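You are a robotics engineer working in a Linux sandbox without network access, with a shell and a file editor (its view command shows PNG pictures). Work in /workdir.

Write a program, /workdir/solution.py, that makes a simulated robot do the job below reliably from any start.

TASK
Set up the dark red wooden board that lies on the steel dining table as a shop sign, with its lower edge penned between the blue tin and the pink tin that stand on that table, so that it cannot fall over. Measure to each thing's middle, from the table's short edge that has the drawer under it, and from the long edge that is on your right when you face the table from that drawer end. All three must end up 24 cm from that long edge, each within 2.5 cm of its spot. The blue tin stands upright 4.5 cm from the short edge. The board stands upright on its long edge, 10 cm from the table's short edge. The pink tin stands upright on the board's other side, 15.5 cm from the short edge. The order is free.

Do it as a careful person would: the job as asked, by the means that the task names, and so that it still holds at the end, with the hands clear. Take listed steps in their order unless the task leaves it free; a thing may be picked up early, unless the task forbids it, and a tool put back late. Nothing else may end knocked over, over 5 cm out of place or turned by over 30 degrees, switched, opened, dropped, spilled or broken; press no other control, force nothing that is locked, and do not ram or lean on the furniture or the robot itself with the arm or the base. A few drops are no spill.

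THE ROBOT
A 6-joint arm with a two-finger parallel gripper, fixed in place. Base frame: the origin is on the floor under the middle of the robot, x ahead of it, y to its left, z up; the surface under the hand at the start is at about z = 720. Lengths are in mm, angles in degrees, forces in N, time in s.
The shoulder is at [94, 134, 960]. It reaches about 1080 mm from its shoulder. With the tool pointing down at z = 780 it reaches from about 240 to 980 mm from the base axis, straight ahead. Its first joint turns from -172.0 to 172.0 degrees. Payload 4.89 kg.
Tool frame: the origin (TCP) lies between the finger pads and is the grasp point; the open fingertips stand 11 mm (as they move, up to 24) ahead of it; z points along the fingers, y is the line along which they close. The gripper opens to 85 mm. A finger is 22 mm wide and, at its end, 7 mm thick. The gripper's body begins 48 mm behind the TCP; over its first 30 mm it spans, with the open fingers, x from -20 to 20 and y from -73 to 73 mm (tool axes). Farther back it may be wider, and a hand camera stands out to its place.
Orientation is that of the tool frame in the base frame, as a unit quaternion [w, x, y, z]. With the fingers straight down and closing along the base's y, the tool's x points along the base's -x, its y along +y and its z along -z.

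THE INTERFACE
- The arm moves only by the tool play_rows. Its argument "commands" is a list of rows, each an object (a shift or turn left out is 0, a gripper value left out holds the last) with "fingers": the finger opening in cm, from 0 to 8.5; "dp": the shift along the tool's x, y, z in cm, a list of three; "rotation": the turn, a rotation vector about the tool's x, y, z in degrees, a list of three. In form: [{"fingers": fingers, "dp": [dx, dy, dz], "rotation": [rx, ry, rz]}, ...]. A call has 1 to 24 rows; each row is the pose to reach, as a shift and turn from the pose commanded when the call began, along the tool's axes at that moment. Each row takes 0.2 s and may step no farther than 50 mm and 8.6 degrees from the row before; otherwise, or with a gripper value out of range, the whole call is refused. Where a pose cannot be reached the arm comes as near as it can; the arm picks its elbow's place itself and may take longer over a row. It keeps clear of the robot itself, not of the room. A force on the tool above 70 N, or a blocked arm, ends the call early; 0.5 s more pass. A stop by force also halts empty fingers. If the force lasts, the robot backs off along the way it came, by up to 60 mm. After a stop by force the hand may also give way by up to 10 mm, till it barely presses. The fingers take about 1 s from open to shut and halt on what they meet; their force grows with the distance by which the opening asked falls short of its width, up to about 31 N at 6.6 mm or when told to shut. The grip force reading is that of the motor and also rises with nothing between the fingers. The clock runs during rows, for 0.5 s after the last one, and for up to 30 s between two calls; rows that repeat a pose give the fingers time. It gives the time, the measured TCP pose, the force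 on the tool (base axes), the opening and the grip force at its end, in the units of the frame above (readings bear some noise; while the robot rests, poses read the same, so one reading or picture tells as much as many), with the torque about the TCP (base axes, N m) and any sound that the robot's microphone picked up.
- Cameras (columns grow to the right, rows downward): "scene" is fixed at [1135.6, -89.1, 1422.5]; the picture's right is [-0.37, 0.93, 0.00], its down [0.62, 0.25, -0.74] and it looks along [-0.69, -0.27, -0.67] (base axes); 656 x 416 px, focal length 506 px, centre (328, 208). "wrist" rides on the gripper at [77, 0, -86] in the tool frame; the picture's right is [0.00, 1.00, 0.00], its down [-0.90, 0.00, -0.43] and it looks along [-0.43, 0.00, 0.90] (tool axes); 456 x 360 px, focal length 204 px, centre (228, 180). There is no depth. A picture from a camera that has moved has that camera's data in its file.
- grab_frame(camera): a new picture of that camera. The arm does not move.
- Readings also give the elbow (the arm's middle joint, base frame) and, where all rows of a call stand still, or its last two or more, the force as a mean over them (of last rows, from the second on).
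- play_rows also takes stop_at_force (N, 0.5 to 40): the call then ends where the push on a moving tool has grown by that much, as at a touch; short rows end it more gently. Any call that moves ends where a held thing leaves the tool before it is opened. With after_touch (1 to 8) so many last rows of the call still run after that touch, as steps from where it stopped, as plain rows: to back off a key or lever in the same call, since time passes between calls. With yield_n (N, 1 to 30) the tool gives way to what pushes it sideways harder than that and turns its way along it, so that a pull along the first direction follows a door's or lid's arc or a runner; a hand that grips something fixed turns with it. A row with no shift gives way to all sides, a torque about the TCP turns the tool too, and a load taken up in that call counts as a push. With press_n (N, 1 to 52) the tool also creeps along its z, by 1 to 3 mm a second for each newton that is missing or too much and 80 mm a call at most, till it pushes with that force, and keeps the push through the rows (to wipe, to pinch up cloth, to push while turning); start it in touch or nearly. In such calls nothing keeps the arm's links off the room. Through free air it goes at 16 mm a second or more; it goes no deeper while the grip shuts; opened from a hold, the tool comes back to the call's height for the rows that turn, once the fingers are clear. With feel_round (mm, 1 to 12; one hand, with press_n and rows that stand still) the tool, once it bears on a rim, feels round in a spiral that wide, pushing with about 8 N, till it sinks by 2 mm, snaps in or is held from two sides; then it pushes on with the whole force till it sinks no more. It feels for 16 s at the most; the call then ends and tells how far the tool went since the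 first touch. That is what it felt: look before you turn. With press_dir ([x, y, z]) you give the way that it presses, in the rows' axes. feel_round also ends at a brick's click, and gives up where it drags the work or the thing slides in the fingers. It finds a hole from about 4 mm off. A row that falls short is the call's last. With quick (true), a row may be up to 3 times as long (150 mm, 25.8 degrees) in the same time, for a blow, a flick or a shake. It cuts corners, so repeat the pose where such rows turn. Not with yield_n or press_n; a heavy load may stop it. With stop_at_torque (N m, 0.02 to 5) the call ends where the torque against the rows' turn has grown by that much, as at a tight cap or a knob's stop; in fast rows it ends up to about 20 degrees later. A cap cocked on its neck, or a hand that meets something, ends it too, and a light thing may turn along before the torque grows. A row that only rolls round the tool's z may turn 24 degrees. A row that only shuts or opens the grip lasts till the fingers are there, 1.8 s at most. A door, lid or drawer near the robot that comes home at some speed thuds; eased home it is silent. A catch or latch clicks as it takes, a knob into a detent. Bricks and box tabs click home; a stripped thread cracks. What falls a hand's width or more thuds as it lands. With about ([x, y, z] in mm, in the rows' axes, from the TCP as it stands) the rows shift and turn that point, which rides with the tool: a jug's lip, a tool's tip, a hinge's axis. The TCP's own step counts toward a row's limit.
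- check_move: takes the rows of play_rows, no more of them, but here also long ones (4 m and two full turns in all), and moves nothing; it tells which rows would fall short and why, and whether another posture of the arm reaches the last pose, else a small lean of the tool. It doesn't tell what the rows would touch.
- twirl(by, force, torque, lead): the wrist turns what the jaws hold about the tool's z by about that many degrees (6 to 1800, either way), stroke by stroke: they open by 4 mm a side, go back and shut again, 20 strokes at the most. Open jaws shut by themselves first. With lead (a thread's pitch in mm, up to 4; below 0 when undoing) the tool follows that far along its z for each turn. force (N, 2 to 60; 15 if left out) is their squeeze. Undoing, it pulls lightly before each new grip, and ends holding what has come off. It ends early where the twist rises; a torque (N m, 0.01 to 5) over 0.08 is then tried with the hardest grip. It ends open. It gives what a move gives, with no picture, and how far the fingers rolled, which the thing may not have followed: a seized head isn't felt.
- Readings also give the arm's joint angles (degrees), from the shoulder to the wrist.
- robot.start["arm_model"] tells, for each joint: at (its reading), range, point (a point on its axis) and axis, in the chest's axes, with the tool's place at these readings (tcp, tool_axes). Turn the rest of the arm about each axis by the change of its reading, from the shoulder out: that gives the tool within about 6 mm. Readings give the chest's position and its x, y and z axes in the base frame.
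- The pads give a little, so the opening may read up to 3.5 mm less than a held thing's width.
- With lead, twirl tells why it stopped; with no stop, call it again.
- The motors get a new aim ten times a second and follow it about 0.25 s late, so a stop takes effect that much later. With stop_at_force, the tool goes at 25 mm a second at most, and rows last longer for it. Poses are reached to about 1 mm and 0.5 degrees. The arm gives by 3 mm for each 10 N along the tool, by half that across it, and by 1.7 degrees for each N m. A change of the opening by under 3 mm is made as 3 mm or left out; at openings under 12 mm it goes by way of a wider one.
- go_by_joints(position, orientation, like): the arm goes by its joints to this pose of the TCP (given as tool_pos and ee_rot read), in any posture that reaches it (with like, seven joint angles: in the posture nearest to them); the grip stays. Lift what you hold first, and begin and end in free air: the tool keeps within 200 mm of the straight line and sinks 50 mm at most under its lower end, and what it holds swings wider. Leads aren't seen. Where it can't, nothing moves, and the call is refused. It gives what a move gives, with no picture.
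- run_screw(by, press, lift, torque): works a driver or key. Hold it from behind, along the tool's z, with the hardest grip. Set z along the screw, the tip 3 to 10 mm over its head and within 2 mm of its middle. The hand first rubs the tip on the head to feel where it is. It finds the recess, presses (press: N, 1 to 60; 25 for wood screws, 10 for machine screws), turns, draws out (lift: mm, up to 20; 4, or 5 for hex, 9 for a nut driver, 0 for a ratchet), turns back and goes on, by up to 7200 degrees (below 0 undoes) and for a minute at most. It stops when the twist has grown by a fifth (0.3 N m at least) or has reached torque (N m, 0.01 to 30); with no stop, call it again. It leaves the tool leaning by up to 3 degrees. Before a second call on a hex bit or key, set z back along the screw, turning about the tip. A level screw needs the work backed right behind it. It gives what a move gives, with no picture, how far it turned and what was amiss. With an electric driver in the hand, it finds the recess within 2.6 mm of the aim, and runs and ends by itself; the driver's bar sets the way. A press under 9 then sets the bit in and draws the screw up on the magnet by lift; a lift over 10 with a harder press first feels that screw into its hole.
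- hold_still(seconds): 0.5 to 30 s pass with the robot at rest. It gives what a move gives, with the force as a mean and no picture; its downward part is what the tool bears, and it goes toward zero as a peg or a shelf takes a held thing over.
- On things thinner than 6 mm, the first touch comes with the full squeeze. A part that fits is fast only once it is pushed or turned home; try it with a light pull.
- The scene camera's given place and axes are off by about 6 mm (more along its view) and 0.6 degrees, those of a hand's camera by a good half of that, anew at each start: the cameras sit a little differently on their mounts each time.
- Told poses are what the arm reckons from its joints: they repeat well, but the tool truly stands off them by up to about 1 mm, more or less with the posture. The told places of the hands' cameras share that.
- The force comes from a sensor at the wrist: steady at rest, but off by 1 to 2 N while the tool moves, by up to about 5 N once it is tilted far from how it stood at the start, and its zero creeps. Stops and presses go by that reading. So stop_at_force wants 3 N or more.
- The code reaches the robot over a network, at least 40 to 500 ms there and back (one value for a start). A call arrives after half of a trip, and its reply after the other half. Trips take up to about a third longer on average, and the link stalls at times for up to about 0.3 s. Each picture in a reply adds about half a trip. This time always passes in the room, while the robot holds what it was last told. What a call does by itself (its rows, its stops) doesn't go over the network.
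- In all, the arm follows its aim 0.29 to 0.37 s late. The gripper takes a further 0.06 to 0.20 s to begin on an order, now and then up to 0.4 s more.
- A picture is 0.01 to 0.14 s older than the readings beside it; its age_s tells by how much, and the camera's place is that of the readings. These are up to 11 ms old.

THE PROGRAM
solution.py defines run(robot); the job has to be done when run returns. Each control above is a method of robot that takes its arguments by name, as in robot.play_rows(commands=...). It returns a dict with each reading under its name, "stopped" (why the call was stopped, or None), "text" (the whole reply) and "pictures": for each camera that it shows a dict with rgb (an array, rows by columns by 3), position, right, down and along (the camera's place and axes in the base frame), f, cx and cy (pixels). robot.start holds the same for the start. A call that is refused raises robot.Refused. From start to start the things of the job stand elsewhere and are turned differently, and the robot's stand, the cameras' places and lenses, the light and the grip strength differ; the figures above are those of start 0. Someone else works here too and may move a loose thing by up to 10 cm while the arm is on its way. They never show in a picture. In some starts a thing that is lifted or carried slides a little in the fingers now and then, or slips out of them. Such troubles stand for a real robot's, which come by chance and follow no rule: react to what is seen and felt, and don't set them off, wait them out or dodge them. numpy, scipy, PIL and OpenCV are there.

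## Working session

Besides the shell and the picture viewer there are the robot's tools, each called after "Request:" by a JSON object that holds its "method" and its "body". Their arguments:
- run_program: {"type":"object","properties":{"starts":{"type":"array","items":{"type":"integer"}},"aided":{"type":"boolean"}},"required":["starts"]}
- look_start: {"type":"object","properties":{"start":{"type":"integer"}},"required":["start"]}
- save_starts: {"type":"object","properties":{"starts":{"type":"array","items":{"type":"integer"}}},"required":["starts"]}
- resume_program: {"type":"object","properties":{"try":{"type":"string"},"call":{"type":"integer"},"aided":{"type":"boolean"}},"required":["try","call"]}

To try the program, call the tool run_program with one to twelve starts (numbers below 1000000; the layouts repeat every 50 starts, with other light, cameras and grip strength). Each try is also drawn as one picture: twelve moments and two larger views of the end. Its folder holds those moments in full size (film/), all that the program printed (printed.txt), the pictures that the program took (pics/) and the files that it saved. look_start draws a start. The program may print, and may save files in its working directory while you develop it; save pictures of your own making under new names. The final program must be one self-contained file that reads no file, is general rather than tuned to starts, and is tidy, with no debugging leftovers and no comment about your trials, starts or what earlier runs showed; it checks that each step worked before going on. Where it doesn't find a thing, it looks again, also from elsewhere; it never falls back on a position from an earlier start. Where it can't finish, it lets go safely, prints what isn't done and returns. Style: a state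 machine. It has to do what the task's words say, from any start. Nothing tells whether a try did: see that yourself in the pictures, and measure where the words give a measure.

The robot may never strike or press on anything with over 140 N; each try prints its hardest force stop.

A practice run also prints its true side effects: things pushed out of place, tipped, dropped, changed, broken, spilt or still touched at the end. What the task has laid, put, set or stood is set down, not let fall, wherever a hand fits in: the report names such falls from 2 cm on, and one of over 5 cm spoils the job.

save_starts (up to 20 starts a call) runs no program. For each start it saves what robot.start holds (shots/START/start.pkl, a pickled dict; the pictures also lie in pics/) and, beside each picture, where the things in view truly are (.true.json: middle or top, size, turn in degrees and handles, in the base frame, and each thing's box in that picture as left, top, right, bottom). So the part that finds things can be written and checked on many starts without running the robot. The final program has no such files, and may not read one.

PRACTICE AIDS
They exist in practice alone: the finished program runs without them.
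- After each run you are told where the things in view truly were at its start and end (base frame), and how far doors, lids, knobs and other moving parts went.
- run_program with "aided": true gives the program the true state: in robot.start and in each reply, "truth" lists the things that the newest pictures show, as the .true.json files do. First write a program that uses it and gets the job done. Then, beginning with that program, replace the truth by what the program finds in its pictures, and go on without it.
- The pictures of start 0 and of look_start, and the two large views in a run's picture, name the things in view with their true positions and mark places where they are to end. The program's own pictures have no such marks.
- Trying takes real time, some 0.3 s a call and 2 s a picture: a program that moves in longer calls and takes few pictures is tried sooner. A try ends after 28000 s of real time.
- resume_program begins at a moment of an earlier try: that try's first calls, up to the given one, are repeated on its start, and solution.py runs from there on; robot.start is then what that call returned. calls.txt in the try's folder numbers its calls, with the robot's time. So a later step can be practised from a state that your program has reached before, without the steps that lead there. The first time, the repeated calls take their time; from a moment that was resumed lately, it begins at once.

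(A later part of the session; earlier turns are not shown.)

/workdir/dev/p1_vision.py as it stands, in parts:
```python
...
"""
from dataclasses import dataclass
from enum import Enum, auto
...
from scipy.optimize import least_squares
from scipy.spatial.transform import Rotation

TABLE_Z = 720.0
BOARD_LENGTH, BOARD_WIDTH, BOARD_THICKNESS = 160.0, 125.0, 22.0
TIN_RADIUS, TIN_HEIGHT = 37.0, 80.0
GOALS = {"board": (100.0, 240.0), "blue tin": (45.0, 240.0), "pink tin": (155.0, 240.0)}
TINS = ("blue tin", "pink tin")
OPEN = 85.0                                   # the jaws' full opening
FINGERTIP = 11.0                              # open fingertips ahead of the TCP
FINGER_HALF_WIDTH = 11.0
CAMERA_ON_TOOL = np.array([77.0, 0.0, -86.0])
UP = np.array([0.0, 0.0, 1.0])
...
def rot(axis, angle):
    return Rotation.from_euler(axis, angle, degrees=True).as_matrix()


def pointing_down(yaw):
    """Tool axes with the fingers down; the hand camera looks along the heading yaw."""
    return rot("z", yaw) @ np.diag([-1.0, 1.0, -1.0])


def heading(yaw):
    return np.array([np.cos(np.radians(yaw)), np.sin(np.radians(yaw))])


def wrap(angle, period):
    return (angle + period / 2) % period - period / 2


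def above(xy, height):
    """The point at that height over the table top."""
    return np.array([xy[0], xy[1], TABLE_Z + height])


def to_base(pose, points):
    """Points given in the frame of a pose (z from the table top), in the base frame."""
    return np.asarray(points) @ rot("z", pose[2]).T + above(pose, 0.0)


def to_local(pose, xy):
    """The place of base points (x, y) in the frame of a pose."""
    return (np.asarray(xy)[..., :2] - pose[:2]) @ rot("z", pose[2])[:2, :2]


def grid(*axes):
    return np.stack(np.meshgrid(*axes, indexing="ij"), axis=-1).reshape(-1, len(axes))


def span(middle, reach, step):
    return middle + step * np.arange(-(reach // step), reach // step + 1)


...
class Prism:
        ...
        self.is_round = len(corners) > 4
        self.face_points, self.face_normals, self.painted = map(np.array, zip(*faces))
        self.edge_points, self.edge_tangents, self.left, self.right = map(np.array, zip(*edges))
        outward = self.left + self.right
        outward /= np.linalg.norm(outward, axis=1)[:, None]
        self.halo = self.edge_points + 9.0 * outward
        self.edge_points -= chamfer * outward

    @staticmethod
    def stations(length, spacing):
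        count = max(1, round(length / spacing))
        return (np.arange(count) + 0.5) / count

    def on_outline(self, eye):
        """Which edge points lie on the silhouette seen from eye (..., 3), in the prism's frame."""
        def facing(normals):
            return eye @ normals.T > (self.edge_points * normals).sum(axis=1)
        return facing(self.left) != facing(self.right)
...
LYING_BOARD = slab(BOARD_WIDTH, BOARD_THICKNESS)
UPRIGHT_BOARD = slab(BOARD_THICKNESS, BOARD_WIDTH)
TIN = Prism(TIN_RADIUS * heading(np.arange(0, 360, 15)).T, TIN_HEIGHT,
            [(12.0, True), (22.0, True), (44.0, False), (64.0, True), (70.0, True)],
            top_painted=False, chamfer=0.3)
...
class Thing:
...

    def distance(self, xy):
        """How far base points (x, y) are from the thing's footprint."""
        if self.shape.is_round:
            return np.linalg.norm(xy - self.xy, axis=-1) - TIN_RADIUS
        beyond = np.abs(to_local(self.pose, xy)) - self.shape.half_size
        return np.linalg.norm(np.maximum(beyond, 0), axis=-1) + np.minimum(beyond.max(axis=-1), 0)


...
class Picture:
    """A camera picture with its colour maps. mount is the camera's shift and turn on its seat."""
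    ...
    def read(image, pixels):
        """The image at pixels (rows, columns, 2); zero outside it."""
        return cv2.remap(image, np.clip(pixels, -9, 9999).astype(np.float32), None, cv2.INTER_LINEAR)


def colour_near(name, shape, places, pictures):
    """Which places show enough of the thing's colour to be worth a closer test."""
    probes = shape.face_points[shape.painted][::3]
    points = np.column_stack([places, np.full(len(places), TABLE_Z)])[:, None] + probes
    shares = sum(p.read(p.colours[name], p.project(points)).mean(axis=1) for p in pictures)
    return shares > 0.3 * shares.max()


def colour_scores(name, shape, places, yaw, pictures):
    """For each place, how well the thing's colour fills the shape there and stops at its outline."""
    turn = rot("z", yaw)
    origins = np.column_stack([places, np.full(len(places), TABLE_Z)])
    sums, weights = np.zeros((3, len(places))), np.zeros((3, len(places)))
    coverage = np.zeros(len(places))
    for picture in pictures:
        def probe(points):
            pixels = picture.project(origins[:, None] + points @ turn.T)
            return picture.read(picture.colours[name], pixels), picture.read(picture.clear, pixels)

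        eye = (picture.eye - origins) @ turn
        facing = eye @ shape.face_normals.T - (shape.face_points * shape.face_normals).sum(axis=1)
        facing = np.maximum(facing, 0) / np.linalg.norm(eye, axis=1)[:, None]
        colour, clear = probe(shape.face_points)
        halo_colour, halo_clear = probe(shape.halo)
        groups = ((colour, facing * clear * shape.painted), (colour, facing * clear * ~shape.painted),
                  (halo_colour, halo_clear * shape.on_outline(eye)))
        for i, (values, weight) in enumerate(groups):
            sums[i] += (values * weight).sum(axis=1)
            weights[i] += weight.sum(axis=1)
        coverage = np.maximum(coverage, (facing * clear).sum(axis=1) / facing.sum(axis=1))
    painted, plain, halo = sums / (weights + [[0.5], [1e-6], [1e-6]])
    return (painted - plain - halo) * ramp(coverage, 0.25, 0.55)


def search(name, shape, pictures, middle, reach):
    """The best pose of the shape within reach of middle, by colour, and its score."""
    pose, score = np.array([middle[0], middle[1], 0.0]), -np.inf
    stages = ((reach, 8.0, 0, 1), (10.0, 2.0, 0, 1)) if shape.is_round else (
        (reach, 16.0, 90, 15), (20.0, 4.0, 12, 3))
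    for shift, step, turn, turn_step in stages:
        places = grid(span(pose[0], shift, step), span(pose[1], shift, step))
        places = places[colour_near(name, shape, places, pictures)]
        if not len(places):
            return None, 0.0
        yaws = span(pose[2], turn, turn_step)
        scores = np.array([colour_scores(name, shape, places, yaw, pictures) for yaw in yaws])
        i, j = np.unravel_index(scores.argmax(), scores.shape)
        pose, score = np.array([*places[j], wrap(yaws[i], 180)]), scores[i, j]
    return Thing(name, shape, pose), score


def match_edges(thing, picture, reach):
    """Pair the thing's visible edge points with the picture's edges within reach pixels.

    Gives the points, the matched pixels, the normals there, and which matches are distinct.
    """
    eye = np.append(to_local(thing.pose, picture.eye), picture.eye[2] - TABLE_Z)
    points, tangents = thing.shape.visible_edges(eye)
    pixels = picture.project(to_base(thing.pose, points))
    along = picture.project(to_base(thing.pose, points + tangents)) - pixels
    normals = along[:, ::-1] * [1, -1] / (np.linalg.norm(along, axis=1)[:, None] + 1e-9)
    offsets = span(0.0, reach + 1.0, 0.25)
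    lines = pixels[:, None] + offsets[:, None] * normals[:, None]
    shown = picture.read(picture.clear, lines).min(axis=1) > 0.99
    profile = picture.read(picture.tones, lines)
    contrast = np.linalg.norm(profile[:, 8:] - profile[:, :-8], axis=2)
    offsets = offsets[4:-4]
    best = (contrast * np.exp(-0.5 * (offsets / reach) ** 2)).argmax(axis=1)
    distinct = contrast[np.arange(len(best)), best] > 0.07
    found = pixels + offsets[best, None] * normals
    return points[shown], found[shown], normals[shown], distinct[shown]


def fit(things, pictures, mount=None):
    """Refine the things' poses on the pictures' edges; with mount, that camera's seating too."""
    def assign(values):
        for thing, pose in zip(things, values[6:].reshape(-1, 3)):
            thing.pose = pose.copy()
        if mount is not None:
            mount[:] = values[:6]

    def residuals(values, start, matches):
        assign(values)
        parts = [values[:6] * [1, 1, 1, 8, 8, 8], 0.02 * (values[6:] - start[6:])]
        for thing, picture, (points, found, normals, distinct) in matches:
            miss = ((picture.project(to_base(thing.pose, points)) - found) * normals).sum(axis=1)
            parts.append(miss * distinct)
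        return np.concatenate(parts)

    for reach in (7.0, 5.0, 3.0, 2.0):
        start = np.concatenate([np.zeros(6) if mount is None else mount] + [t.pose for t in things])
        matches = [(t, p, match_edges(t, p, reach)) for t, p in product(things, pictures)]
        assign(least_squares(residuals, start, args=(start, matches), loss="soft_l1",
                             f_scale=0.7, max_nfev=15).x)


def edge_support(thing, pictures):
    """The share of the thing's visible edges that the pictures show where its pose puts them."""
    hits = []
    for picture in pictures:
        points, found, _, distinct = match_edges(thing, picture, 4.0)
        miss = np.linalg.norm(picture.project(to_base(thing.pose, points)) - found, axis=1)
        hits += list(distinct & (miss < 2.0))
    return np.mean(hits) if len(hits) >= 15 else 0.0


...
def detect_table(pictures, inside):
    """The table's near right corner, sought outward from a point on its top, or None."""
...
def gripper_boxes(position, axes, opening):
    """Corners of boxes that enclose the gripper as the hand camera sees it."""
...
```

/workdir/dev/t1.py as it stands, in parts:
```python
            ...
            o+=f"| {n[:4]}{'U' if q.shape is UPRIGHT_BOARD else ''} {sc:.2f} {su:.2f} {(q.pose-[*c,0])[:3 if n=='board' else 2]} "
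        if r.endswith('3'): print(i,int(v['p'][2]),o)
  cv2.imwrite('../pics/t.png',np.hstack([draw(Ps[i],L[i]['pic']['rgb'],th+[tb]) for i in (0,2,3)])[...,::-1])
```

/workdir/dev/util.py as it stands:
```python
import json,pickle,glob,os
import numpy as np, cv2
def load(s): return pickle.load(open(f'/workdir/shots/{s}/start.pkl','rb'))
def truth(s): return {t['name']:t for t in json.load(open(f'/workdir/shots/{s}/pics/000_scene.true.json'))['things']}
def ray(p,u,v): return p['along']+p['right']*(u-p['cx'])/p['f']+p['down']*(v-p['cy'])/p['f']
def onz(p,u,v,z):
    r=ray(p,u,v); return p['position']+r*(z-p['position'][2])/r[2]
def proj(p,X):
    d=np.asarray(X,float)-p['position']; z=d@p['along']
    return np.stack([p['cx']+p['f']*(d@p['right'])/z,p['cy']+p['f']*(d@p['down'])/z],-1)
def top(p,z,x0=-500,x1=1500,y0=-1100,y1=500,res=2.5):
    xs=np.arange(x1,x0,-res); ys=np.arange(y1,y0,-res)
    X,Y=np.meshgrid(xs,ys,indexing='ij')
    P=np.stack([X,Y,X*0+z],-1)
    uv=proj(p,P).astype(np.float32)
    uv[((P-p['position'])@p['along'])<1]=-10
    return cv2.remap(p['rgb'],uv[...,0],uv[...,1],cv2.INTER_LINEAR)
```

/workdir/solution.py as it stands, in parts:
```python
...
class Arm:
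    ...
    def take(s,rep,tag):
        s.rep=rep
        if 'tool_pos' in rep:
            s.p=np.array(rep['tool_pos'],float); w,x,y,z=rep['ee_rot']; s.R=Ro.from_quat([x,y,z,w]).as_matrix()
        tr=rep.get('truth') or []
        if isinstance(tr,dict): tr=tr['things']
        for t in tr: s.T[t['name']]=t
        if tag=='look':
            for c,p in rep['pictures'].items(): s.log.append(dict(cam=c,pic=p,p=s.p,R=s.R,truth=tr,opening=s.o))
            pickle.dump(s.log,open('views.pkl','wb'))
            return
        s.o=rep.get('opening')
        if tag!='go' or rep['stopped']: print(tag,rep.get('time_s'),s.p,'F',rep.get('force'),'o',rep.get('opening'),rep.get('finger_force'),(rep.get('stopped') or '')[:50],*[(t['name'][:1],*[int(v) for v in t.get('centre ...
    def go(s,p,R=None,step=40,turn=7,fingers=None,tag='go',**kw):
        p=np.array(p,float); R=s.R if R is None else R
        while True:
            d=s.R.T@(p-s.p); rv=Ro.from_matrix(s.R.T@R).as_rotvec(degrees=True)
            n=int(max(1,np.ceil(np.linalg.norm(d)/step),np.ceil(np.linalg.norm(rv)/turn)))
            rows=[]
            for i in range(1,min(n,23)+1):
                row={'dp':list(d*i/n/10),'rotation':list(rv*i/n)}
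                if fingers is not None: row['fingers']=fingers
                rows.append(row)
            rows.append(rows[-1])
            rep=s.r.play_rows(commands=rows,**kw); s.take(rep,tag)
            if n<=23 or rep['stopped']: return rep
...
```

```bash
cd /workdir/dev; python3 - <<'E'
s=open('p1_vision.py').read()
s=s.replace('''zero outside it."""
''','''zero outside it."""
        if not pixels.size:
            return np.zeros(pixels.shape[:2] + image.shape[2:])
''')
s=s.replace("/ facing.sum(axis=1))","/ (facing.sum(axis=1) + 1e-6))")
open('p1_vision.py','w').write(s)
E
sed -i "s/if r.endswith('3'): print/if not r.endswith('0') and o: print/" t1.py; python3 t1.py
```

```text
../runs/008_start0 1.0799689292907715 [array([ 2.8, -1.5, -0.4]), array([ -0.2,  -0.5, -33.5]), array([-2. , -4.3, -5.6])]
1.329538345336914 [ 0.9  0.7 -5.4  0.4  0.3 -0.1] [array([ 0.2,  1.6, -0.2]), array([ -2.5,  -0.1, -18.9]), array([  0.1,   1.5, -24.1])]
1.7708971500396729 [0.2 4.6 0. ]
2.209545135498047 [ 0.8  2.  -5.5  0.6  0.2 -0. ] [array([ 0.2,  1.3, -0.2]), array([ -2.2,  -0.2, -38.7]), array([  0.2,   1.1, -38.6])] [-3.   3.  -0.3] 0.9044943820224719
../runs/008_start16 1.1543405055999756 [array([3.3, 0.3, 0. ]), array([  1.2,   2.4, -43.9]), array([  2.3,  -1.7, -17.8])]
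1.4058892726898193 [-0.   2.1 -4.6  0.5 -0.2  0.1] [array([ 2.1,  0.2, -0.3]), array([ -0.9,  -0.5, -79.3]), array([  1.7,   0.7, -20.3])]
1.8932900428771973 [2.1 1.7 0. ]
2.44528865814209 [-1.   0.9 -3.2  0.4  0.   0.2] [array([ 1.6,  0.4, -0.4]), array([ -2.9,  -0.2, -82.9]), array([  2. ,   0.8, -15. ])] [-0.4  1.7 -0.2] 0.9314285714285714
0 1033 | boar 0.99 1.00 [ 1.4 -0.2 -0.1] | blue 0.78 0.70 [-2.9  2.7] | pink 0.60 0.92 [ 1.3 -0.4] 
1 1014 | boar 0.97 1.00 [ 1.6  0.8 -0.1] | blue 0.53 0.74 [-1.7 -0.9] 
2 1013 | boar 0.99 0.78 [ 2.2  0.3 -0.3] 
3 1014 | blue 0.34 0.00 [ 8.6 -3.4] 
4 833 | boar 0.99 1.00 [ 0.1 -0.  -0.1] 
5 770 | boar 0.95 0.98 [3.4 0.4 0.7] 
6 779 | boar 0.97 0.94 [2.6 0.5 0.8] 
7 737 | boar 0.96 0.48 [ 1.4  2.1 -2.2] 
8 894 | boar 0.99 1.00 [-0.4  0.  -0.1] 
12 964 | boarU 0.85 0.94 [ 0.8 -0.5 -0.2] 
13 963 | boarU 0.94 1.00 [ 0.4  0.7 -0.4] | blue 0.36 0.94 [ 5.2 -7.5] 
14 921 | blue 0.04 0.27 [ -2.4 -30.9] 
15 830 | blue 0.30 0.47 [12.6 -4.1] 
16 764 | blue 0.47 0.72 [ 1.4 -1.7] 
17 795 | blue 0.55 0.41 [17.3 -6.6] 
18 907 | boarU 0.61 0.80 [ 1.5 -0.9 -0.4] | blue 0.04 0.18 [ -6.7 -43.3] 
19 919 | pink 0.15 0.84 [-2.   3.3] 
20 829 | pink 0.66 0.82 [0.6 1.1] 
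21 764 | pink 0.62 0.95 [ 0.7 -1.1] 
22 795 | pink 0.76 0.35 [-16.3   2.2] 
23 907 | boarU 0.80 0.86 [ 0.2  0.4 -0.7] | pink 0.18 0.34 [ 8.2 19.7] 
24 933 | boarU 0.68 0.54 [-0.7 58.3  0.6] | blue 0.53 0.88 [-0.4  1.1] | pink 0.42 0.91 [-0.2  2. ] 
25 964 | boarU 0.77 0.78 [ 1.4 -1.3  0.1] 
../runs/008_start3 1.1348412036895752 [array([-2.5, -3.7,  0.4]), array([-2.7, -5.6, -2.5]), array([-4.8, -3.5, 12.7])]
1.4033362865447998 [ 2.6  3.4 -3.8  0.   0.1  0.1] [array([ 0.4, -0.7, -0.2]), array([-0.7, -3.9,  3.4]), array([ 1.2, -0.5,  9.1])]
1.848447561264038 [0.4 0.8 0. ]
2.2878060340881348 [ 1.9  2.9 -3.1  0.   0.2  0.2] [array([ 0.1, -0.6, -0.3]), array([-0.9, -3.3,  7.9]), array([ 1.2, -0.6, 22.4])] [-2.6  1.4 -0.3] 0.8863636363636364
0 1033 | boar 0.99 1.00 [-0. -1. -0.] | blue 0.71 0.79 [-1.9 -1.3] | pink 0.78 0.96 [ 0.9 -0.8] 
1 1013 | boar 0.96 0.98 [ 0.6 -0.3 -0.2] | blue 0.80 0.81 [-3.2 -3.6] 
2 1012 | boar 0.99 0.83 [ 0.6 -0.5 -0.4] | pink 0.92 0.80 [ 1. -1.] 
3 1014 | blue 0.88 0.88 [ 0.1 -3.2] 
4 832 | boar 0.99 1.00 [-2.  -1.1 -0.4] 
5 770 | boar 0.98 0.67 [-0.1 -5.5 -1.2] 
6 779 | boar 0.96 0.93 [-0.3 -0.3  0.1] 
7 737 | boar 0.94 0.19 [  2.4  -7.1 -27.1] 
8 894 | boar 0.99 1.00 [-2.   0.3 -0.2] 
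12 963 | boarU 0.78 0.94 [-0.6 -1.  -0.2] 
13 963 | boarU 0.92 1.00 [-0.7  1.  -0.4] | blue 0.91 0.85 [ 2.6 -3. ] 
14 919 | blue 0.21 0.68 [-4.9 -1.4] 
15 830 | blue 0.73 0.75 [-1.4 -1.1] 
16 765 | blue 0.76 0.68 [-1.1 -1. ] 
17 794 | boarU 0.04 0.44 [-17.8 -25.1 -23.6] | blue 0.83 0.35 [13.  -0.3] 
18 907 | boarU 0.62 0.84 [ 0.2 -1.1  0.8] | blue 0.17 0.80 [0.7 1.4] 
19 918 | pink 0.09 0.41 [-19.4   1.3] 
20 830 | pink 0.44 0.73 [-1.5 -0.8] 
21 764 | pink 0.54 0.32 [-2.4  3.5] 
22 794 | boar 0.22 0.29 [105.5  40.2 -73.9] | pink 0.65 0.41 [-13.   -0.9] 
23 908 | boarU 0.81 0.84 [-0.8  0.8 -0.5] | pink 0.04 0.42 [ 10.  -18.3] 
24 934 | boarU 0.67 0.42 [-0.3 33.  -0.8] | blue 0.32 0.93 [-1.5  1.4] | pink 0.69 0.95 [-0.8  0.9] 
25 963 | boarU 0.71 0.83 [-0.2 -0.3 -0.2] 
```

```bash
cd /workdir/dev; python3 - <<'E'
s=open('p1_vision.py').read()
a=s.index("def search(");b=s.index("def match_edges")
s=s[:a]+'''def search(name, shape, pictures, middle, reach):
    """The best pose of the shape within reach of middle, by colour, and its score."""
    pose, score = np.array([middle[0], middle[1], 0.0]), 0.0
    if shape.is_round:
        stages = [(reach, 4.0, 0, 1), (6.0, 1.0, 0, 1)]
    else:
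        stages = [(reach, 12.0, 90, 15), (48.0, 6.0, 10, 5), (8.0, 2.0, 4, 2)]
    for shift, step, turn, turn_step in stages:
        places = grid(span(pose[0], shift, step), span(pose[1], shift, step))
        places = places[colour_near(name, shape, places, pictures)]
        if not len(places):
            return None, 0.0
        yaws = span(pose[2], turn, turn_step)
        scores = np.array([colour_scores(name, shape, places, yaw, pictures) for yaw in yaws])
        i, j = np.unravel_index(scores.argmax(), scores.shape)
        pose, score = np.array([*places[j], wrap(yaws[i], 180)]), scores[i, j]
    return Thing(name, shape, pose), score


'''+s[b:]
s=s.replace('''        if not pixels.size:
            return np.zeros(pixels.shape[:2] + image.shape[2:])
        return cv2.remap(image, np.clip(pixels, -9, 9999).astype(np.float32), None, cv2.INTER_LINEAR)
''','''        pixels = np.clip(pixels, -9, 9999).astype(np.float32)
        blocks = [cv2.remap(image, pixels[i:i + 30000], None, cv2.INTER_LINEAR)
                  for i in range(0, len(pixels), 30000)]
        return np.concatenate(blocks) if blocks else np.zeros(pixels.shape[:2] + image.shape[2:])
''')
s=s.replace('''    @staticmethod
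    def read(''','''    def tolerance(self, thing):
        """By how many pixels the thing's modelled outline may miss the real one."""
        return 1.2 + 1.5 * self.focal / np.linalg.norm(above(thing.xy, 40.0) - self.eye)

    @staticmethod
    def read(''')
s=s.replace('''    for reach in (7.0, 5.0, 3.0, 2.0):''','''    for reach in (3.5, 2.5, 1.5, 1.0):''').replace("(t, p, match_edges(t, p, reach))","(t, p, match_edges(t, p, reach * p.tolerance(t)))")
s=s.replace('''        points, found, _, distinct = match_edges(thing, picture, 4.0)''','''        tolerance = picture.tolerance(thing)
        points, found, _, distinct = match_edges(thing, picture, 2 * tolerance)''').replace("(miss < 2.0)","(miss < tolerance)")
s=s.replace("from dataclasses import","from collections import Counter\nfrom dataclasses import")
s=s.replace('''def pointing_down(yaw):
    """Tool axes with the fingers down; the hand camera looks along the heading yaw."""
    return rot("z", yaw) @ np.diag([-1.0, 1.0, -1.0])''','''def pointing_down(yaw, lean=0.0):
    """Tool axes with the fingers down; the camera looks, and the fingers lean, toward yaw."""
    return rot("z", yaw) @ rot("y", -lean) @ np.diag([-1.0, 1.0, -1.0])''')
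open('p1_vision.py','w').write(s)
E
cat > p2_job.py <<'E'


# ---------------------------------------------------------------- the hand

class Setback(Exception):
    """A step did not work out; the things have to be looked at again."""


class Hand:
    """The arm and its gripper. A waypoint is (TCP position, tool axes)."""

    CRUISE = 175.0      # TCP height at which the fingers clear the upright board

    def __init__(self, robot):
        self.robot = robot
        self.mount = np.zeros(6)
        self.note(robot.start)

    def note(self, reply):
        w, x, y, z = reply["ee_rot"]
        self.position = np.array(reply["tool_pos"], float)
        self.axes = Rotation.from_quat([x, y, z, w]).as_matrix()
        self.force = np.array(reply["force"], float)
        self.opening, self.grip_force = reply["opening"], reply["finger_force"]
        self.stopped = reply["stopped"]

    @property
    def height(self):
        return self.position[2] - TABLE_Z

    @property
    def yaw(self):
        """The hand's heading, unwrapped the way the last joint is wound."""
        return wrap(np.degrees(np.arctan2(-self.axes[0, 1], self.axes[1, 1])) + 90, 360) - 90

    def holds(self, width):
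        return abs(self.opening - width) < 4.0 and self.grip_force > 8.0

    def rows(self, waypoints):
        return [{"dp": ((position - self.position) @ self.axes / 10).tolist(),
                 "rotation": Rotation.from_matrix(self.axes.T @ axes).as_rotvec(degrees=True).tolist()}
                for position, axes in waypoints]

    def can_reach(self, waypoints):
        return "would fall short" not in self.robot.check_move(commands=self.rows(waypoints))["text"]

    def resample(self, waypoints, speed):
        """Waypoints one row apart along the path from here, slower at both ends."""
        positions = np.array([self.position] + [position for position, _ in waypoints])
        turns = Rotation.from_matrix([self.axes] + [axes for _, axes in waypoints])
        shifts = np.linalg.norm(np.diff(positions, axis=0), axis=1) / (0.2 * speed)
        angles = np.degrees((turns[:-1].inv() * turns[1:]).magnitude()) / 7.5
        knots = np.append(0.0, np.cumsum(np.maximum(shifts, angles) + 1e-6))
        paces = np.array([0.4] + [1.0] * int(knots[-1]) + [0.5, 0.15])
        times = np.minimum(np.cumsum(paces) / paces.sum(), 1.0) * knots[-1]
        places = np.column_stack([np.interp(times, knots, values) for values in positions.T])
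        return list(zip(places, Slerp(knots, turns)(times).as_matrix()))

    def follow(self, waypoints, speed=200.0, fingers=None, **options):
        """Go through the waypoints. False if the robot stopped the move."""
        path = self.resample(waypoints, speed)
        for part in np.array_split(np.arange(len(path)), -(-len(path) // 24)):
            rows = self.rows([path[i] for i in part])
            if fingers is not None:
                rows[0]["fingers"] = fingers / 10
            self.note(self.robot.play_rows(commands=rows, **options))
            if self.stopped:
                return False
            position, axes = path[part[-1]]
            if (np.linalg.norm(position - self.position) > 8.0
                    or Rotation.from_matrix(self.axes.T @ axes).magnitude() > np.radians(3.0)):
                raise Setback("the arm fell short of its aim")
        return True

    def move(self, waypoints, speed=200.0, **options):
        """Go through the waypoints; nothing may stop the move."""
        if not self.follow(waypoints, speed, **options):
            raise Setback(self.stopped)

    def route_to(self, position, yaw, lean=0.0):
        """Waypoints up to cruising height, across with the hand turning to yaw, and down."""
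        start, end = self.position.copy(), position.copy()
        start[2], end[2] = (max(p[2], TABLE_Z + self.CRUISE) for p in (start, end))
        across = [(start + t * (end - start), pointing_down(self.yaw + t * (yaw - self.yaw), t * lean))
                  for t in (0.25, 0.5, 0.75, 1.0)]
        return [(start, self.axes), *across, (position, pointing_down(yaw, lean))]

    def travel(self, position, yaw, lean=0.0):
        self.move(self.route_to(position, yaw, lean), fingers=OPEN)

    def lower(self, height, force):
        """Go straight down to a height. True if something bore the hand or its load before."""
        return not self.follow([(above(self.position, height), self.axes)], 25.0, stop_at_force=force)

    def rise(self, height, speed=100.0):
        self.move([(above(self.position, max(height, self.height)), self.axes)], speed)

    def set_fingers(self, opening):
        self.note(self.robot.play_rows(commands=[{"fingers": opening / 10}] * 3))

    def picture(self):
        shot = self.robot.grab_frame(camera="wrist")["pictures"]["wrist"]
        return Picture(shot, self.mount, gripper_boxes(self.position, self.axes, self.opening))

    def picture_from(self, xy, height, yaw):
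        """A picture with the hand camera at that place, looking toward yaw."""
        self.travel(above(xy, height) - pointing_down(yaw) @ CAMERA_ON_TOOL, yaw)
        return self.picture()

    def scene_picture(self):
        return Picture(self.robot.grab_frame(camera="scene")["pictures"]["scene"])


def plan_route(start, goal, room):
    """A short way over the table with one bend that keeps room(places) ample.

    Gives the bend, the goal and the places passed.
    """
    middle = (start + goal) / 2
    bends = np.vstack([middle, grid(span(middle[0], 360.0, 15.0), span(middle[1], 360.0, 15.0))])
    t = np.linspace(0.0, 1.0, 30)[:, None, None]
    legs = np.array([start + t * (bends - start), bends + t * (goal - bends)])
    lengths = np.linalg.norm(legs[:, -1] - legs[:, 0], axis=-1)
    crowding = (np.maximum(30.0 - room(legs), 0.0) / 10.0) ** 2
    best = (lengths * (1.0 + crowding.mean(axis=1))).sum(axis=0).argmin()
    return [bends[best], goal], legs[:, :, best].reshape(-1, 2)


# ---------------------------------------------------------------- the job

class State(Enum):
    SURVEY = auto()
    PLAN = auto()
    DRAG_BOARD = auto()
    PUSH_BOARD = auto()
    RAISE_BOARD = auto()
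    SHIFT_BOARD = auto()
    PARK_TIN = auto()
    PLACE_TIN = auto()
    INSPECT = auto()
    RECOVER = auto()
    DONE = auto()
    GIVE_UP = auto()


class SignJob:
    """The state machine. Each state is a method of the same name that returns the next state."""

    MAX_VISITS = 12         # per working state
    WORK_AREA = np.array([600.0, -300.0])   # middle of the arm's reach on the table's side
    PUSH_START_U = 200.0    # the lying board's middle where the push to the edge begins
    OVERHANG_U = 20.0       # its middle when it overhangs, still safely on the table
    PUSH_SLANT = 20.0       # the most by which one push squares the board
    TIN_GRIP_HEIGHT = 54.0
    CARRY_LIFT = 30.0
    TOLERANCE = 10.0

    def __init__(self, robot):
        self.robot = robot
        self.hand = Hand(robot)
        self.table = None
        self.things = {}
        self.lane = None        # v at which the board crosses the edge
        self.subject = None     # the tin to be moved next
        self.keep_clear = []    # board poses that a parked tin must stay away from
        self.load = None        # width of what the hand carries

    def run(self):
        state, visits = State.SURVEY, Counter()
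        while state not in (State.DONE, State.GIVE_UP):
            visits[state] += 1
            if state is not State.PLAN and visits[state] > self.MAX_VISITS:
                state = State.GIVE_UP
                break
            try:
                state = getattr(self, state.name.lower())()
            except (Setback, self.robot.Refused) as setback:
                print(f"{state.name}: {setback}")
                state = State.RECOVER
        if state is State.GIVE_UP:
            self.give_up()

    # ---- places on the table

    def spot(self, u, v):
        return to_base(self.table.pose, [u, v, 0.0])[:2]

    def uv(self, xy):
        return to_local(self.table.pose, xy)

    def slant(self, board):
        return wrap(board.pose[2] - self.table.pose[2], 180)

    def in_place(self, name):
        thing = self.things.get(name)
        if thing is None or np.linalg.norm(self.uv(thing.xy) - GOALS[name]) > self.TOLERANCE:
            return False
        return name in TINS or (thing.shape is UPRIGHT_BOARD and abs(self.slant(thing)) < 4.0)

    def tin_in_the_way(self, sweep):
        """Whether a tin stands where the board is to pass; it is then noted for parking."""
        for name in TINS:
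            gaps = [board.distance(self.things[name].xy) - TIN_RADIUS for board in sweep]
            if min(gaps) < min(8.0, gaps[0] - 1.5):
                self.subject, self.keep_clear = name, sweep
                return True
        return False

    # ---- looking

    def spotted(self, name, pictures, reach=130.0):
        """Update a thing from pictures that show it near where it was last known."""
        thing = detect(name, pictures, self.things[name].xy, reach)
        if thing is not None:
            self.things[name] = thing
        return thing

    def close_look(self, name, yaw):
        xy = self.things[name].xy - 130.0 * heading(yaw)
        return self.spotted(name, [self.hand.picture_from(within_reach(xy), 320.0, yaw)], 160.0)

    def find(self, name):
        """Look at a thing from several sides and, failing that, all over the table."""
        if name in self.things:
            beside_board = name in TINS and self.table and self.uv(self.things[name].xy)[0] < 230.0
            for yaw in (-90.0, -60.0, -120.0) if beside_board else (-45.0, 0.0, -135.0):
                if self.close_look(name, yaw):
                    return self.things[name]
            del self.things[name]
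        for offset in ([0, 0], [-200, -200], [0, 250], [-250, 100], [50, -250]):
            wide = self.hand.picture_from(self.WORK_AREA + offset - [100, 0], 420.0, 0.0)
            for picture in (wide, self.hand.scene_picture()):
                thing = detect(name, [picture], self.WORK_AREA, 520.0)
                if thing is not None:
                    self.things[name] = thing
                    if any(self.close_look(name, yaw) for yaw in (-45.0, -90.0)):
                        return self.things[name]
                    del self.things[name]
        raise Setback(f"the {name} is not to be seen standing or lying on the table")

    def hover(self, name, aim):
        """Bring the hand over a thing and see that it is still there.

        aim(thing) gives the TCP's place, yaw and lean. The hand follows a thing that has moved.
        """
        self.hand.travel(*aim(self.things[name]))
        for _ in range(3):
            before = self.things[name]
            thing = self.spotted(name, [self.hand.picture()])
            if thing is None or thing.shape is not before.shape or np.linalg.norm(thing.xy - before.xy) > 20:
                raise Setback(f"the {name} is no longer where it was seen")
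            position, yaw, lean = aim(thing)
            shift = np.linalg.norm(position - self.hand.position)
            self.hand.move([(position, pointing_down(yaw, lean))], 60.0)
            if shift < 6.0:
                return thing
        raise Setback(f"the hand does not settle over the {name}")

    # ---- states

    def survey(self):
        """Find the things and the table's edges, and calibrate the hand camera on them."""
        rough = detect("board", [Picture(self.robot.start["pictures"]["scene"])], self.WORK_AREA, 520.0)
        x, y = (self.things.get("board") or rough or self.find("board")).xy
        views = [((x - 110, y), 400.0, 0.0), ((x - 200, y + 130), 380.0, -90.0),
                 ((320.0, y - 150), 380.0, 0.0), ((x - 230, y - 250), 380.0, 45.0)]
        pictures = [self.hand.picture_from(within_reach(np.array(xy)), *rest) for xy, *rest in views]
        seen = [thing for thing in (detect(name, pictures, (x, y), 480.0) for name in GOALS) if thing]
        self.things = {thing.name: thing for thing in seen}
        if "board" not in self.things:
            self.find("board")
            raise Setback("the board was not where the survey looked")
        fit(seen, pictures, self.hand.mount)
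        table = detect_table(pictures, self.things["board"].xy)
        if table is None:
            raise Setback("the table's edges were not seen")
        pictures.append(self.hand.picture_from(to_base(table.pose, [20, 160, 0]), 230.0, -50.0))
        fit(seen + [table], pictures, self.hand.mount)
        if edge_support(table, pictures[-1:]) < 0.5:
            raise Setback("a closer look does not confirm the table's corner")
        self.table = table
        self.lane = self.choose_lane()
        return State.PLAN

    def plan(self):
        for name in GOALS:
            if name not in self.things:
                self.find(name)
        board = self.things["board"]
        if board.shape is LYING_BOARD:
            (u, v), slant = self.uv(board.xy), abs(self.slant(board))
            if abs(v - self.lane) < 25.0:
                if slant < 5.0 and u < self.OVERHANG_U + 7.0:
                    return State.RAISE_BOARD
                if u > self.push_start(board) - 25.0 or (slant < 5.0 and u < self.PUSH_START_U):
                    return State.PUSH_BOARD
            return State.DRAG_BOARD
        if not self.in_place("board"):
            return State.SHIFT_BOARD
        for name in TINS:
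            if not self.in_place(name):
                self.subject = name
                return State.PLACE_TIN
        return State.INSPECT

    def push_start(self, board):
        """The u from which the board is pushed; a slanting one needs a longer run."""
        return self.PUSH_START_U + 4.0 * min(abs(self.slant(board)), 30.0)

    def drag_board(self):
        """Press the fingertips on the lying board and slide it to the start of the lane."""
        hand = self.hand
        board = self.hover("board", lambda b: (above(b.xy, 70.0), b.pose[2], 0.0))
        scene = hand.scene_picture()
        for name in TINS:
            self.notice_move(name, scene)

        def room(places):
            tins = [board.distance(self.things[name].xy - places + board.xy) - TIN_RADIUS for name in TINS]
            return np.minimum(np.min(tins, axis=0), self.uv(places).min(axis=-1) - 80.0)

        route, passed = plan_route(board.xy, self.spot(self.push_start(board), self.lane), room)
        if self.tin_in_the_way([board.moved(xy) for xy in passed]):
            return State.PARK_TIN
        contact = BOARD_THICKNESS + FINGERTIP
        if not hand.lower(contact - 7.0, 5.0) or abs(hand.height - contact) > 6.0:
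            raise Setback("the fingertips did not land on the board")
        thing = self.spotted("board", [hand.picture()])
        if thing is None or np.linalg.norm(thing.xy - hand.position[:2]) > 15.0:
            raise Setback("the board is not centred under the fingertips")
        hand.follow([(hand.position, hand.axes)], press_n=8.0)
        for xy in route:
            if not hand.follow([(above(xy, hand.height), pointing_down(board.pose[2]))], 75.0, press_n=8.0):
                break
        self.things["board"] = board.moved(hand.position[:2])
        hand.rise(110.0)
        if not self.spotted("board", [hand.picture()]):
            raise Setback("the board did not come along")
        return State.PLAN

    def notice_move(self, name, scene):
        """Take over a thing's place from the scene camera if it clearly stands elsewhere."""
        thing = detect(name, [scene], self.things[name].xy, 130.0)
        if thing is not None and np.linalg.norm(thing.xy - self.things[name].xy) > 30.0:
            self.things[name] = thing

    def push_board(self):
        """Push the board by its far side with both fingers, which squares it, till it overhangs."""
        hand, board = self.hand, self.things["board"]
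        slant = self.slant(board)
        squared = np.clip(slant, -self.PUSH_SLANT, self.PUSH_SLANT)
        yaw = self.table.pose[2] + slant - squared
        back, axes = heading(yaw), pointing_down(yaw)
        flush = BOARD_WIDTH / 2 + FINGER_HALF_WIDTH
        only_turning = abs(slant) > self.PUSH_SLANT
        run = 130.0 if only_turning else self.uv(board.xy)[0] - self.OVERHANG_U
        sweep = [Thing("board", LYING_BOARD, np.array([*(board.xy - d * back), yaw]))
                 for d in np.append(0.0, np.linspace(-55.0, run, 12))]
        if self.tin_in_the_way(sweep):
            return State.PARK_TIN
        start = flush + 14.0 + 1.4 * abs(squared)
        board = self.hover("board", lambda b: (above(b.xy + start * back, 70.0), yaw, 0.0))
        height = FINGERTIP + 6.0
        if hand.lower(height, 8.0):
            raise Setback("the fingers met something behind the board")
        if only_turning:
            stops = [board.xy - run * back]
        else:
            u, v = self.uv(board.xy)
            stops = [self.spot(at, v) for at in (75.0, self.OVERHANG_U) if at < u]
        for xy in stops:
            hand.move([(above(xy + flush * back, height), axes)], 50.0)
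            self.things["board"] = board.moved(xy)
            thing = self.spotted("board", [hand.picture()], 60.0)
            if thing is None or np.linalg.norm(thing.xy - xy) > 20.0 or abs(wrap(thing.pose[2] - yaw, 180)) > 6.0:
                break
        hand.move([(hand.position + np.append(8.0 * back, 0.0), axes)], 50.0)
        hand.rise(130.0)
        if not self.spotted("board", [hand.picture_from(self.things["board"].xy - 30.0 * back, 260.0, yaw)]):
            raise Setback("the board was not seen after the push")
        return State.PLAN

    def hinge_arc(self, board, skew, tilts, standoff):
        """Waypoints of a hand on the overhanging side while the board tilts up about its far edge.

        That edge stays just over the table and glides to where the board is to stand. The hand
        comes in at a skew, which keeps the arm away from the robot's stand.
        """
        axes = rot("z", skew) @ rot("y", -90) @ pointing_down(-90)
        depth = BOARD_WIDTH / 2 - self.uv(board.xy)[0] - 31.0
        grip = np.array([depth - BOARD_WIDTH, -10.0, BOARD_THICKNESS / 2]) - standoff * axes[:, 2]
        u, v = GOALS["board"]
        start = np.append(to_base(board.pose, [BOARD_WIDTH / 2, 0, 0])[:2], board.pose[2])
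        end = np.append(self.spot(u - BOARD_THICKNESS / 2, v), self.table.pose[2])
        waypoints = []
        for tilt in tilts:
            hinge, turn = start + (end - start) * tilt / 90, rot("y", tilt)
            waypoints.append((to_base(hinge, turn @ grip + min(4.0, tilt / 3) * UP),
                              rot("z", hinge[2]) @ turn @ axes))
        return waypoints

    def reachable_skew(self, board):
        tilts = np.linspace(90.0, 0.0, 7)
        for skew in (20.0, 28.0, 36.0):
            swing = self.hinge_arc(board, skew, tilts, 58.0) + self.hinge_arc(board, skew, tilts[::-1], 0.0)
            if self.hand.can_reach(swing):
                return skew
        return None

    def choose_lane(self):
        """The v nearest to the goal at which the hand can take the overhanging board."""
        for v in np.arange(GOALS["board"][1], 100.0, -40.0):
            pose = np.append(self.spot(self.OVERHANG_U, v), self.table.pose[2])
            if self.reachable_skew(Thing("board", LYING_BOARD, pose)):
                return v
        raise Setback("the hand cannot get level with the table's edge")

    def raise_board(self):
        """Take the overhanging board by its faces, tilt it up and stand it on its spot."""
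        hand, board = self.hand, self.things["board"]
        goal = Thing("board", LYING_BOARD, np.append(self.spot(*GOALS["board"]), self.table.pose[2]))
        if self.tin_in_the_way([board, goal]):
            return State.PARK_TIN
        skew = self.reachable_skew(board)
        if skew is None:
            raise Setback("the overhanging board is out of reach")

        def arc(first, last, standoff):
            return self.hinge_arc(board, skew, np.linspace(first, last, 16), standoff)

        hand.travel(arc(90, 90, 58.0)[0][0], self.table.pose[2] - 90, -skew)
        try:
            hand.move(arc(90, 0, 58.0), 120.0, fingers=50.0)
            hand.follow(arc(0, 0, 0.0)[:1], 25.0, stop_at_force=10.0)
            hand.set_fingers(0.0)
            if not hand.holds(BOARD_THICKNESS):
                raise Setback("the jaws did not close on the board")
            hand.move(arc(0, 90, 0.0), 45.0)
            if not hand.holds(BOARD_THICKNESS):
                raise Setback("the board has left the jaws")
        except Setback:
            tilt = np.degrees(np.arcsin(np.clip(-hand.axes[2, 2] / np.cos(np.radians(skew)), 0, 1)))
            if hand.holds(BOARD_THICKNESS):
                hand.follow(arc(tilt, 0, 0.0), 45.0)
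                tilt = 0.0
            hand.set_fingers(50.0)
            hand.follow(arc(tilt, 90, 58.0), 60.0)
            raise
        self.things["board"] = Thing("board", UPRIGHT_BOARD, goal.pose)
        self.set_down(60.0)
        self.find("board")
        return State.PLAN

    def shift_board(self):
        """Take the upright board by its top edge and set it on its spot."""
        hand, board = self.hand, self.things["board"]
        goal, yaw = self.spot(*GOALS["board"]), self.table.pose[2]
        sweep = [Thing("board", UPRIGHT_BOARD, board.pose + t * np.append(goal - board.xy, -self.slant(board)))
                 for t in np.linspace(0.0, 1.0, 12)]
        if self.tin_in_the_way(sweep):
            return State.PARK_TIN
        hand.travel(above(board.xy, BOARD_WIDTH + 40.0), yaw + self.slant(board) - 90)
        hand.set_fingers(55.0)
        if hand.lower(BOARD_WIDTH - 12.0, 8.0):
            raise Setback("the fingers met something beside the board")
        self.grasp("board", BOARD_THICKNESS, 8.0)
        hand.move([(above(goal, hand.height), pointing_down(yaw - 90))], 50.0)
        self.things["board"] = sweep[-1]
        self.set_down(55.0)
        self.find("board")
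        return State.PLAN

    def grasp(self, name, width, lift):
        """Close the jaws on a thing and lift it clear of the table."""
        self.hand.set_fingers(0.0)
        if not self.hand.holds(width):
            raise Setback(f"the jaws did not close on the {name}")
        self.hand.rise(self.hand.height + lift, 50.0)
        if not self.hand.holds(width):
            raise Setback(f"the {name} did not come up with the hand")

    def set_down(self, opening):
        """Lower the load till the table bears it, let go and draw the hand up."""
        hand = self.hand
        if not hand.lower(max(hand.height - self.CARRY_LIFT - 12.0, 30.0), 6.0):
            raise Setback("the load did not meet the table")
        hand.set_fingers(opening)
        hand.rise(hand.height + 70.0)

    def finger_room(self, tin, yaw):
        """The gap between the open gripper round a tin and the other things."""
        outline = grid([-20.0, 20.0], np.linspace(-73.0, 73.0, 9), [0.0])
        outline = np.vstack([outline, [[-70.0, 0.0, 0.0], [-110.0, 0.0, 0.0]]])
        places = to_base([*tin.xy, yaw], outline)[:, :2]
        others = [t for t in self.things.values() if t is not tin and t.shape is not LYING_BOARD]
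        return min(other.distance(places).min() for other in others)

    def choose_tin_grip(self, tin, wanted_yaw):
        """The yaw and lean nearest to the wanted ones with room for the fingers and within reach."""
        outward = 15.0 * tin.xy / np.linalg.norm(tin.xy)
        yaws = sorted(self.table.pose[2] + np.arange(-210.0, 61.0, 30.0), key=lambda y: abs(y - wanted_yaw))
        for lean, yaw in product((0.0, 15.0, 30.0), yaws):
            if self.finger_room(tin, yaw) > 10.0:
                position = above(tin.xy + outward, self.TIN_GRIP_HEIGHT)
                if self.hand.can_reach(self.hand.route_to(position, yaw, lean)):
                    return yaw, lean
        raise Setback(f"there is no way to take the {tin.name}")

    def pick_tin(self, name, wanted_yaw):
        """Lift a tin; gives the hand's lean on it."""
        hand = self.hand
        yaw, lean = self.choose_tin_grip(self.things[name], wanted_yaw)
        self.hover(name, lambda tin: (above(tin.xy, TIN_HEIGHT + 35.0), yaw, lean))
        if hand.lower(self.TIN_GRIP_HEIGHT + lean / 10, 8.0):
            raise Setback(f"the fingers met something at the {name}")
        tin = self.spotted(name, [hand.picture()], 40.0)
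        if tin is None or np.linalg.norm(tin.xy - hand.position[:2]) > 7.0:
            raise Setback(f"the {name} is not between the fingers")
        self.grasp(name, 2 * TIN_RADIUS, self.CARRY_LIFT)
        return lean

    def carry_room(self, name):
        """A function that gives the free space round a carried tin and the hand."""
        reach = {LYING_BOARD: TIN_RADIUS, UPRIGHT_BOARD: 75.0, TIN: 55.0}
        others = [thing for thing in self.things.values() if thing.name != name]

        def room(places):
            gaps = [other.distance(places) - reach[other.shape] for other in others]
            return np.minimum(np.min(gaps, axis=0), self.uv(places).min(axis=-1) - 25.0)
        return room

    def carry(self, name, route, yaw, lean, speed):
        """Carry a tin along a route at the present height, turning the hand to yaw on the way."""
        hand = self.hand
        places = np.array([hand.position[:2], *route])
        lengths = np.append(0.0, np.cumsum(np.linalg.norm(np.diff(places, axis=0), axis=1) + 1e-6))
        marks = np.union1d(lengths[1:], lengths[-1] * np.array([0.25, 0.5, 0.75]))
        waypoints = [(above([np.interp(mark, lengths, values) for values in places.T], hand.height),
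                      pointing_down(hand.yaw + (yaw - hand.yaw) * mark / lengths[-1], lean)) for mark in marks]
        try:
            hand.move(waypoints, speed)
        finally:
            self.things[name] = self.things[name].moved(hand.position[:2])
        if not hand.holds(2 * TIN_RADIUS):
            raise Setback(f"the {name} has left the jaws")

    def park_tin(self):
        """Set a tin aside, out of the board's way."""
        name, room = self.subject, self.carry_room(self.subject)
        lane = [Thing("board", LYING_BOARD, np.append(self.spot(u, self.lane), self.table.pose[2]))
                for u in (self.OVERHANG_U, 140.0, self.PUSH_START_U + 60.0)]
        places = to_base(self.table.pose, grid(span(290.0, 220.0, 20.0), span(310.0, 250.0, 20.0), [0.0]))[:, :2]
        gaps = np.min([board.distance(places) - TIN_RADIUS for board in self.keep_clear + lane], axis=0)
        gaps = np.minimum(np.minimum(gaps, room(places)), 30.0)
        place = places[(np.linalg.norm(places - self.things[name].xy, axis=1) - 20.0 * gaps).argmin()]
        place = within_reach(place, 840.0)
        lean = self.pick_tin(name, -60.0)
        route, _ = plan_route(self.hand.position[:2], place, room)
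        self.carry(name, route, self.hand.yaw, lean, 100.0)
        self.set_down(OPEN)
        self.find(name)
        return State.PLAN

    def place_tin(self):
        """Carry a tin round the board and stand it against its side, the fingers along the board."""
        name, hand, board = self.subject, self.hand, self.things["board"]
        offset = GOALS[name][0] - GOALS["board"][0]
        side = np.sign(offset)
        yaw = board.pose[2] - 90.0 - 90.0 * side
        along = to_local(board.pose, self.spot(*GOALS[name]))[1]
        goal, beside = (to_base(board.pose, [offset + side * gap, along, 0.0])[:2] for gap in (0.0, 8.0))
        lean = self.pick_tin(name, yaw)
        across, lengthwise = to_local(board.pose, hand.position)
        in_slot = side * across > 0 and abs(lengthwise) < 175.0 and abs(hand.yaw - yaw) < 8.0
        if not in_slot:
            entry = [offset + 60.0, along] if side > 0 else [offset - 8.0, np.copysign(175.0, lengthwise)]
            route, _ = plan_route(hand.position[:2], to_base(board.pose, [*entry, 0.0])[:2], self.carry_room(name))
            self.carry(name, route, yaw, lean, 100.0)
        hand.picture()
        self.carry(name, [beside], yaw, lean, 60.0)
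        hand.picture()
        self.carry(name, [goal], yaw, lean, 25.0)
        self.set_down(OPEN)
        self.find(name)
        self.find("board")
        return State.PLAN

    def inspect(self):
        """Look at all three afresh; the hand ends high above them."""
        for name in (*TINS, "board"):
            self.find(name)
        if not all(self.in_place(name) for name in GOALS):
            return State.PLAN
        print("The board stands between the two tins.")
        return State.DONE

    def let_go(self):
        """Set down whatever is still in the jaws and draw the hand up, open."""
        hand = self.hand
        if hand.grip_force > 8.0 and hand.opening > 10.0:
            hand.lower(30.0, 6.0)
            hand.set_fingers(min(hand.opening + 30.0, OPEN))
        hand.rise(Hand.CRUISE)
        hand.set_fingers(OPEN)

    def recover(self):
        self.let_go()
        if self.table is None or self.lane is None:
            return State.SURVEY
        for name in GOALS:
            self.find(name)
        return State.PLAN

    def give_up(self):
        try:
            self.let_go()
        except (Setback, self.robot.Refused) as setback:
            print(f"The hand could not withdraw: {setback}")
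        undone = [name for name in GOALS if self.table is None or not self.in_place(name)]
        print("Not in place:", ", ".join(undone) or "nothing, but the last look did not confirm it")


def within_reach(xy, radius=740.0):
    """The place itself, or the nearest one no farther than radius from the robot."""
    return xy * min(1.0, radius / np.linalg.norm(xy))


def run(robot):
    SignJob(robot).run()
E
python3 - <<'E'
s=open('/workdir/dev/p1_vision.py').read()
s=s.replace("import Rotation\n","import Rotation, Slerp\n")
s=s.replace('''    def distance(self, xy):''','''    def moved(self, xy):
        return Thing(self.name, self.shape, np.append(xy, self.pose[2]))

    def distance(self, xy):''')
open('/workdir/dev/p1_vision.py','w').write(s)
E
cat > p3_dev.py <<'E'


# ======== development hooks ========
import pickle, time
np.set_printoptions(precision=1, suppress=True, linewidth=200)
_NM={'board':'altar tablet','blue tin':'sardines tin','pink tin':'lychees tin'}
class _Spy:
    def __init__(s, robot):
        s.r=robot; s.start=robot.start; s.Refused=robot.Refused; s.views=[]; s.last=robot.start; s.T={}; s.state=''; s.lines=[]; s.calls=0; s.note(robot.start)
    def note(s,rep):
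        for t in rep.get('truth') or []: s.T[t['name']]=t
    def tr(s):
        return ' '.join(f"{n[:2]}{[int(v) for v in s.T[m]['centre']]}{s.T[m]['yaw']:.0f}/{s.T[m]['tilt']}" for n,m in _NM.items() if m in s.T)
    def play_rows(s,**k):
        s.calls+=1; rep=s.r.play_rows(**k); s.last=rep; s.note(rep)
        s.lines.append(f"{s.calls} {s.state} t{rep['time_s']} {rep['tool_pos']} F{rep['force']} o{rep['opening']}/{rep['finger_force']} {s.tr()} {(rep['stopped'] or '')[:60]}")
        return rep
    def check_move(s,**k):
        s.calls+=1; return s.r.check_move(**k)
    def grab_frame(s,camera):
        s.calls+=1; rep=s.r.grab_frame(camera=camera); s.note(rep); w,x,y,z=s.last['ee_rot']
        s.views.append(dict(cam=camera,pic=rep['pictures'][camera],p=np.array(s.last['tool_pos']),R=Rotation.from_quat([x,y,z,w]).as_matrix(),opening=s.last['opening'],truth=list(s.T.values()),state=s.state,mount=s.job.hand.mount.copy()))
        return rep
_detect=detect
def run(robot):
    global detect
    spy=_Spy(robot); job=spy.job=SignJob(spy); seq=[]
    def detect(name,pictures,middle,reach,*a,**k):
        th=_detect(name,pictures,middle,reach,*a,**k); t=spy.T.get(_NM[name])
        err=None if th is None else (th.pose-[*t['centre'][:2],0] if t else th.pose)
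        spy.lines.append(f"   detect {name} view{len(spy.views)-1} {'U' if th is not None and th.shape is UPRIGHT_BOARD else ''} err {err}")
        return th
    for st in State:
        n=st.name.lower()
        if hasattr(job,n):
            def mk(f,n):
                def g():
                    spy.state=n
                    if n!='plan': seq.append(f"{n}@{spy.last['time_s']:.0f}")
                    try: return f()
                    except Setback as e:
                        spy.lines.append(f'   SETBACK {e}'); raise
                return g
            setattr(job,n,mk(getattr(job,n),n))
    if '_stage' in globals(): _stage(job,spy)
    try: job.run()
    finally:
        pickle.dump(spy.views,open('views.pkl','wb')); open('trace.txt','w').write('\n'.join(spy.lines)+'\n')
        print(' '.join(seq))
        if job.table is not None: print('table',job.table.pose,'mount',job.hand.mount,'lane',job.lane)
E
cat > build.sh <<'E'
#!/bin/bash
cd /workdir/dev
if [ "$1" = final ]; then cat p1_vision.py p2_job.py > ../solution.py; else cat p1_vision.py p2_job.py p3_dev.py $2 > ../solution.py; fi
cat p1_vision.py p2_job.py > prog.py
python3 -c "import ast;ast.parse(open('../solution.py').read());import prog"
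E
chmod +x build.sh; ./build.sh dev
```

```text
(no output)
```

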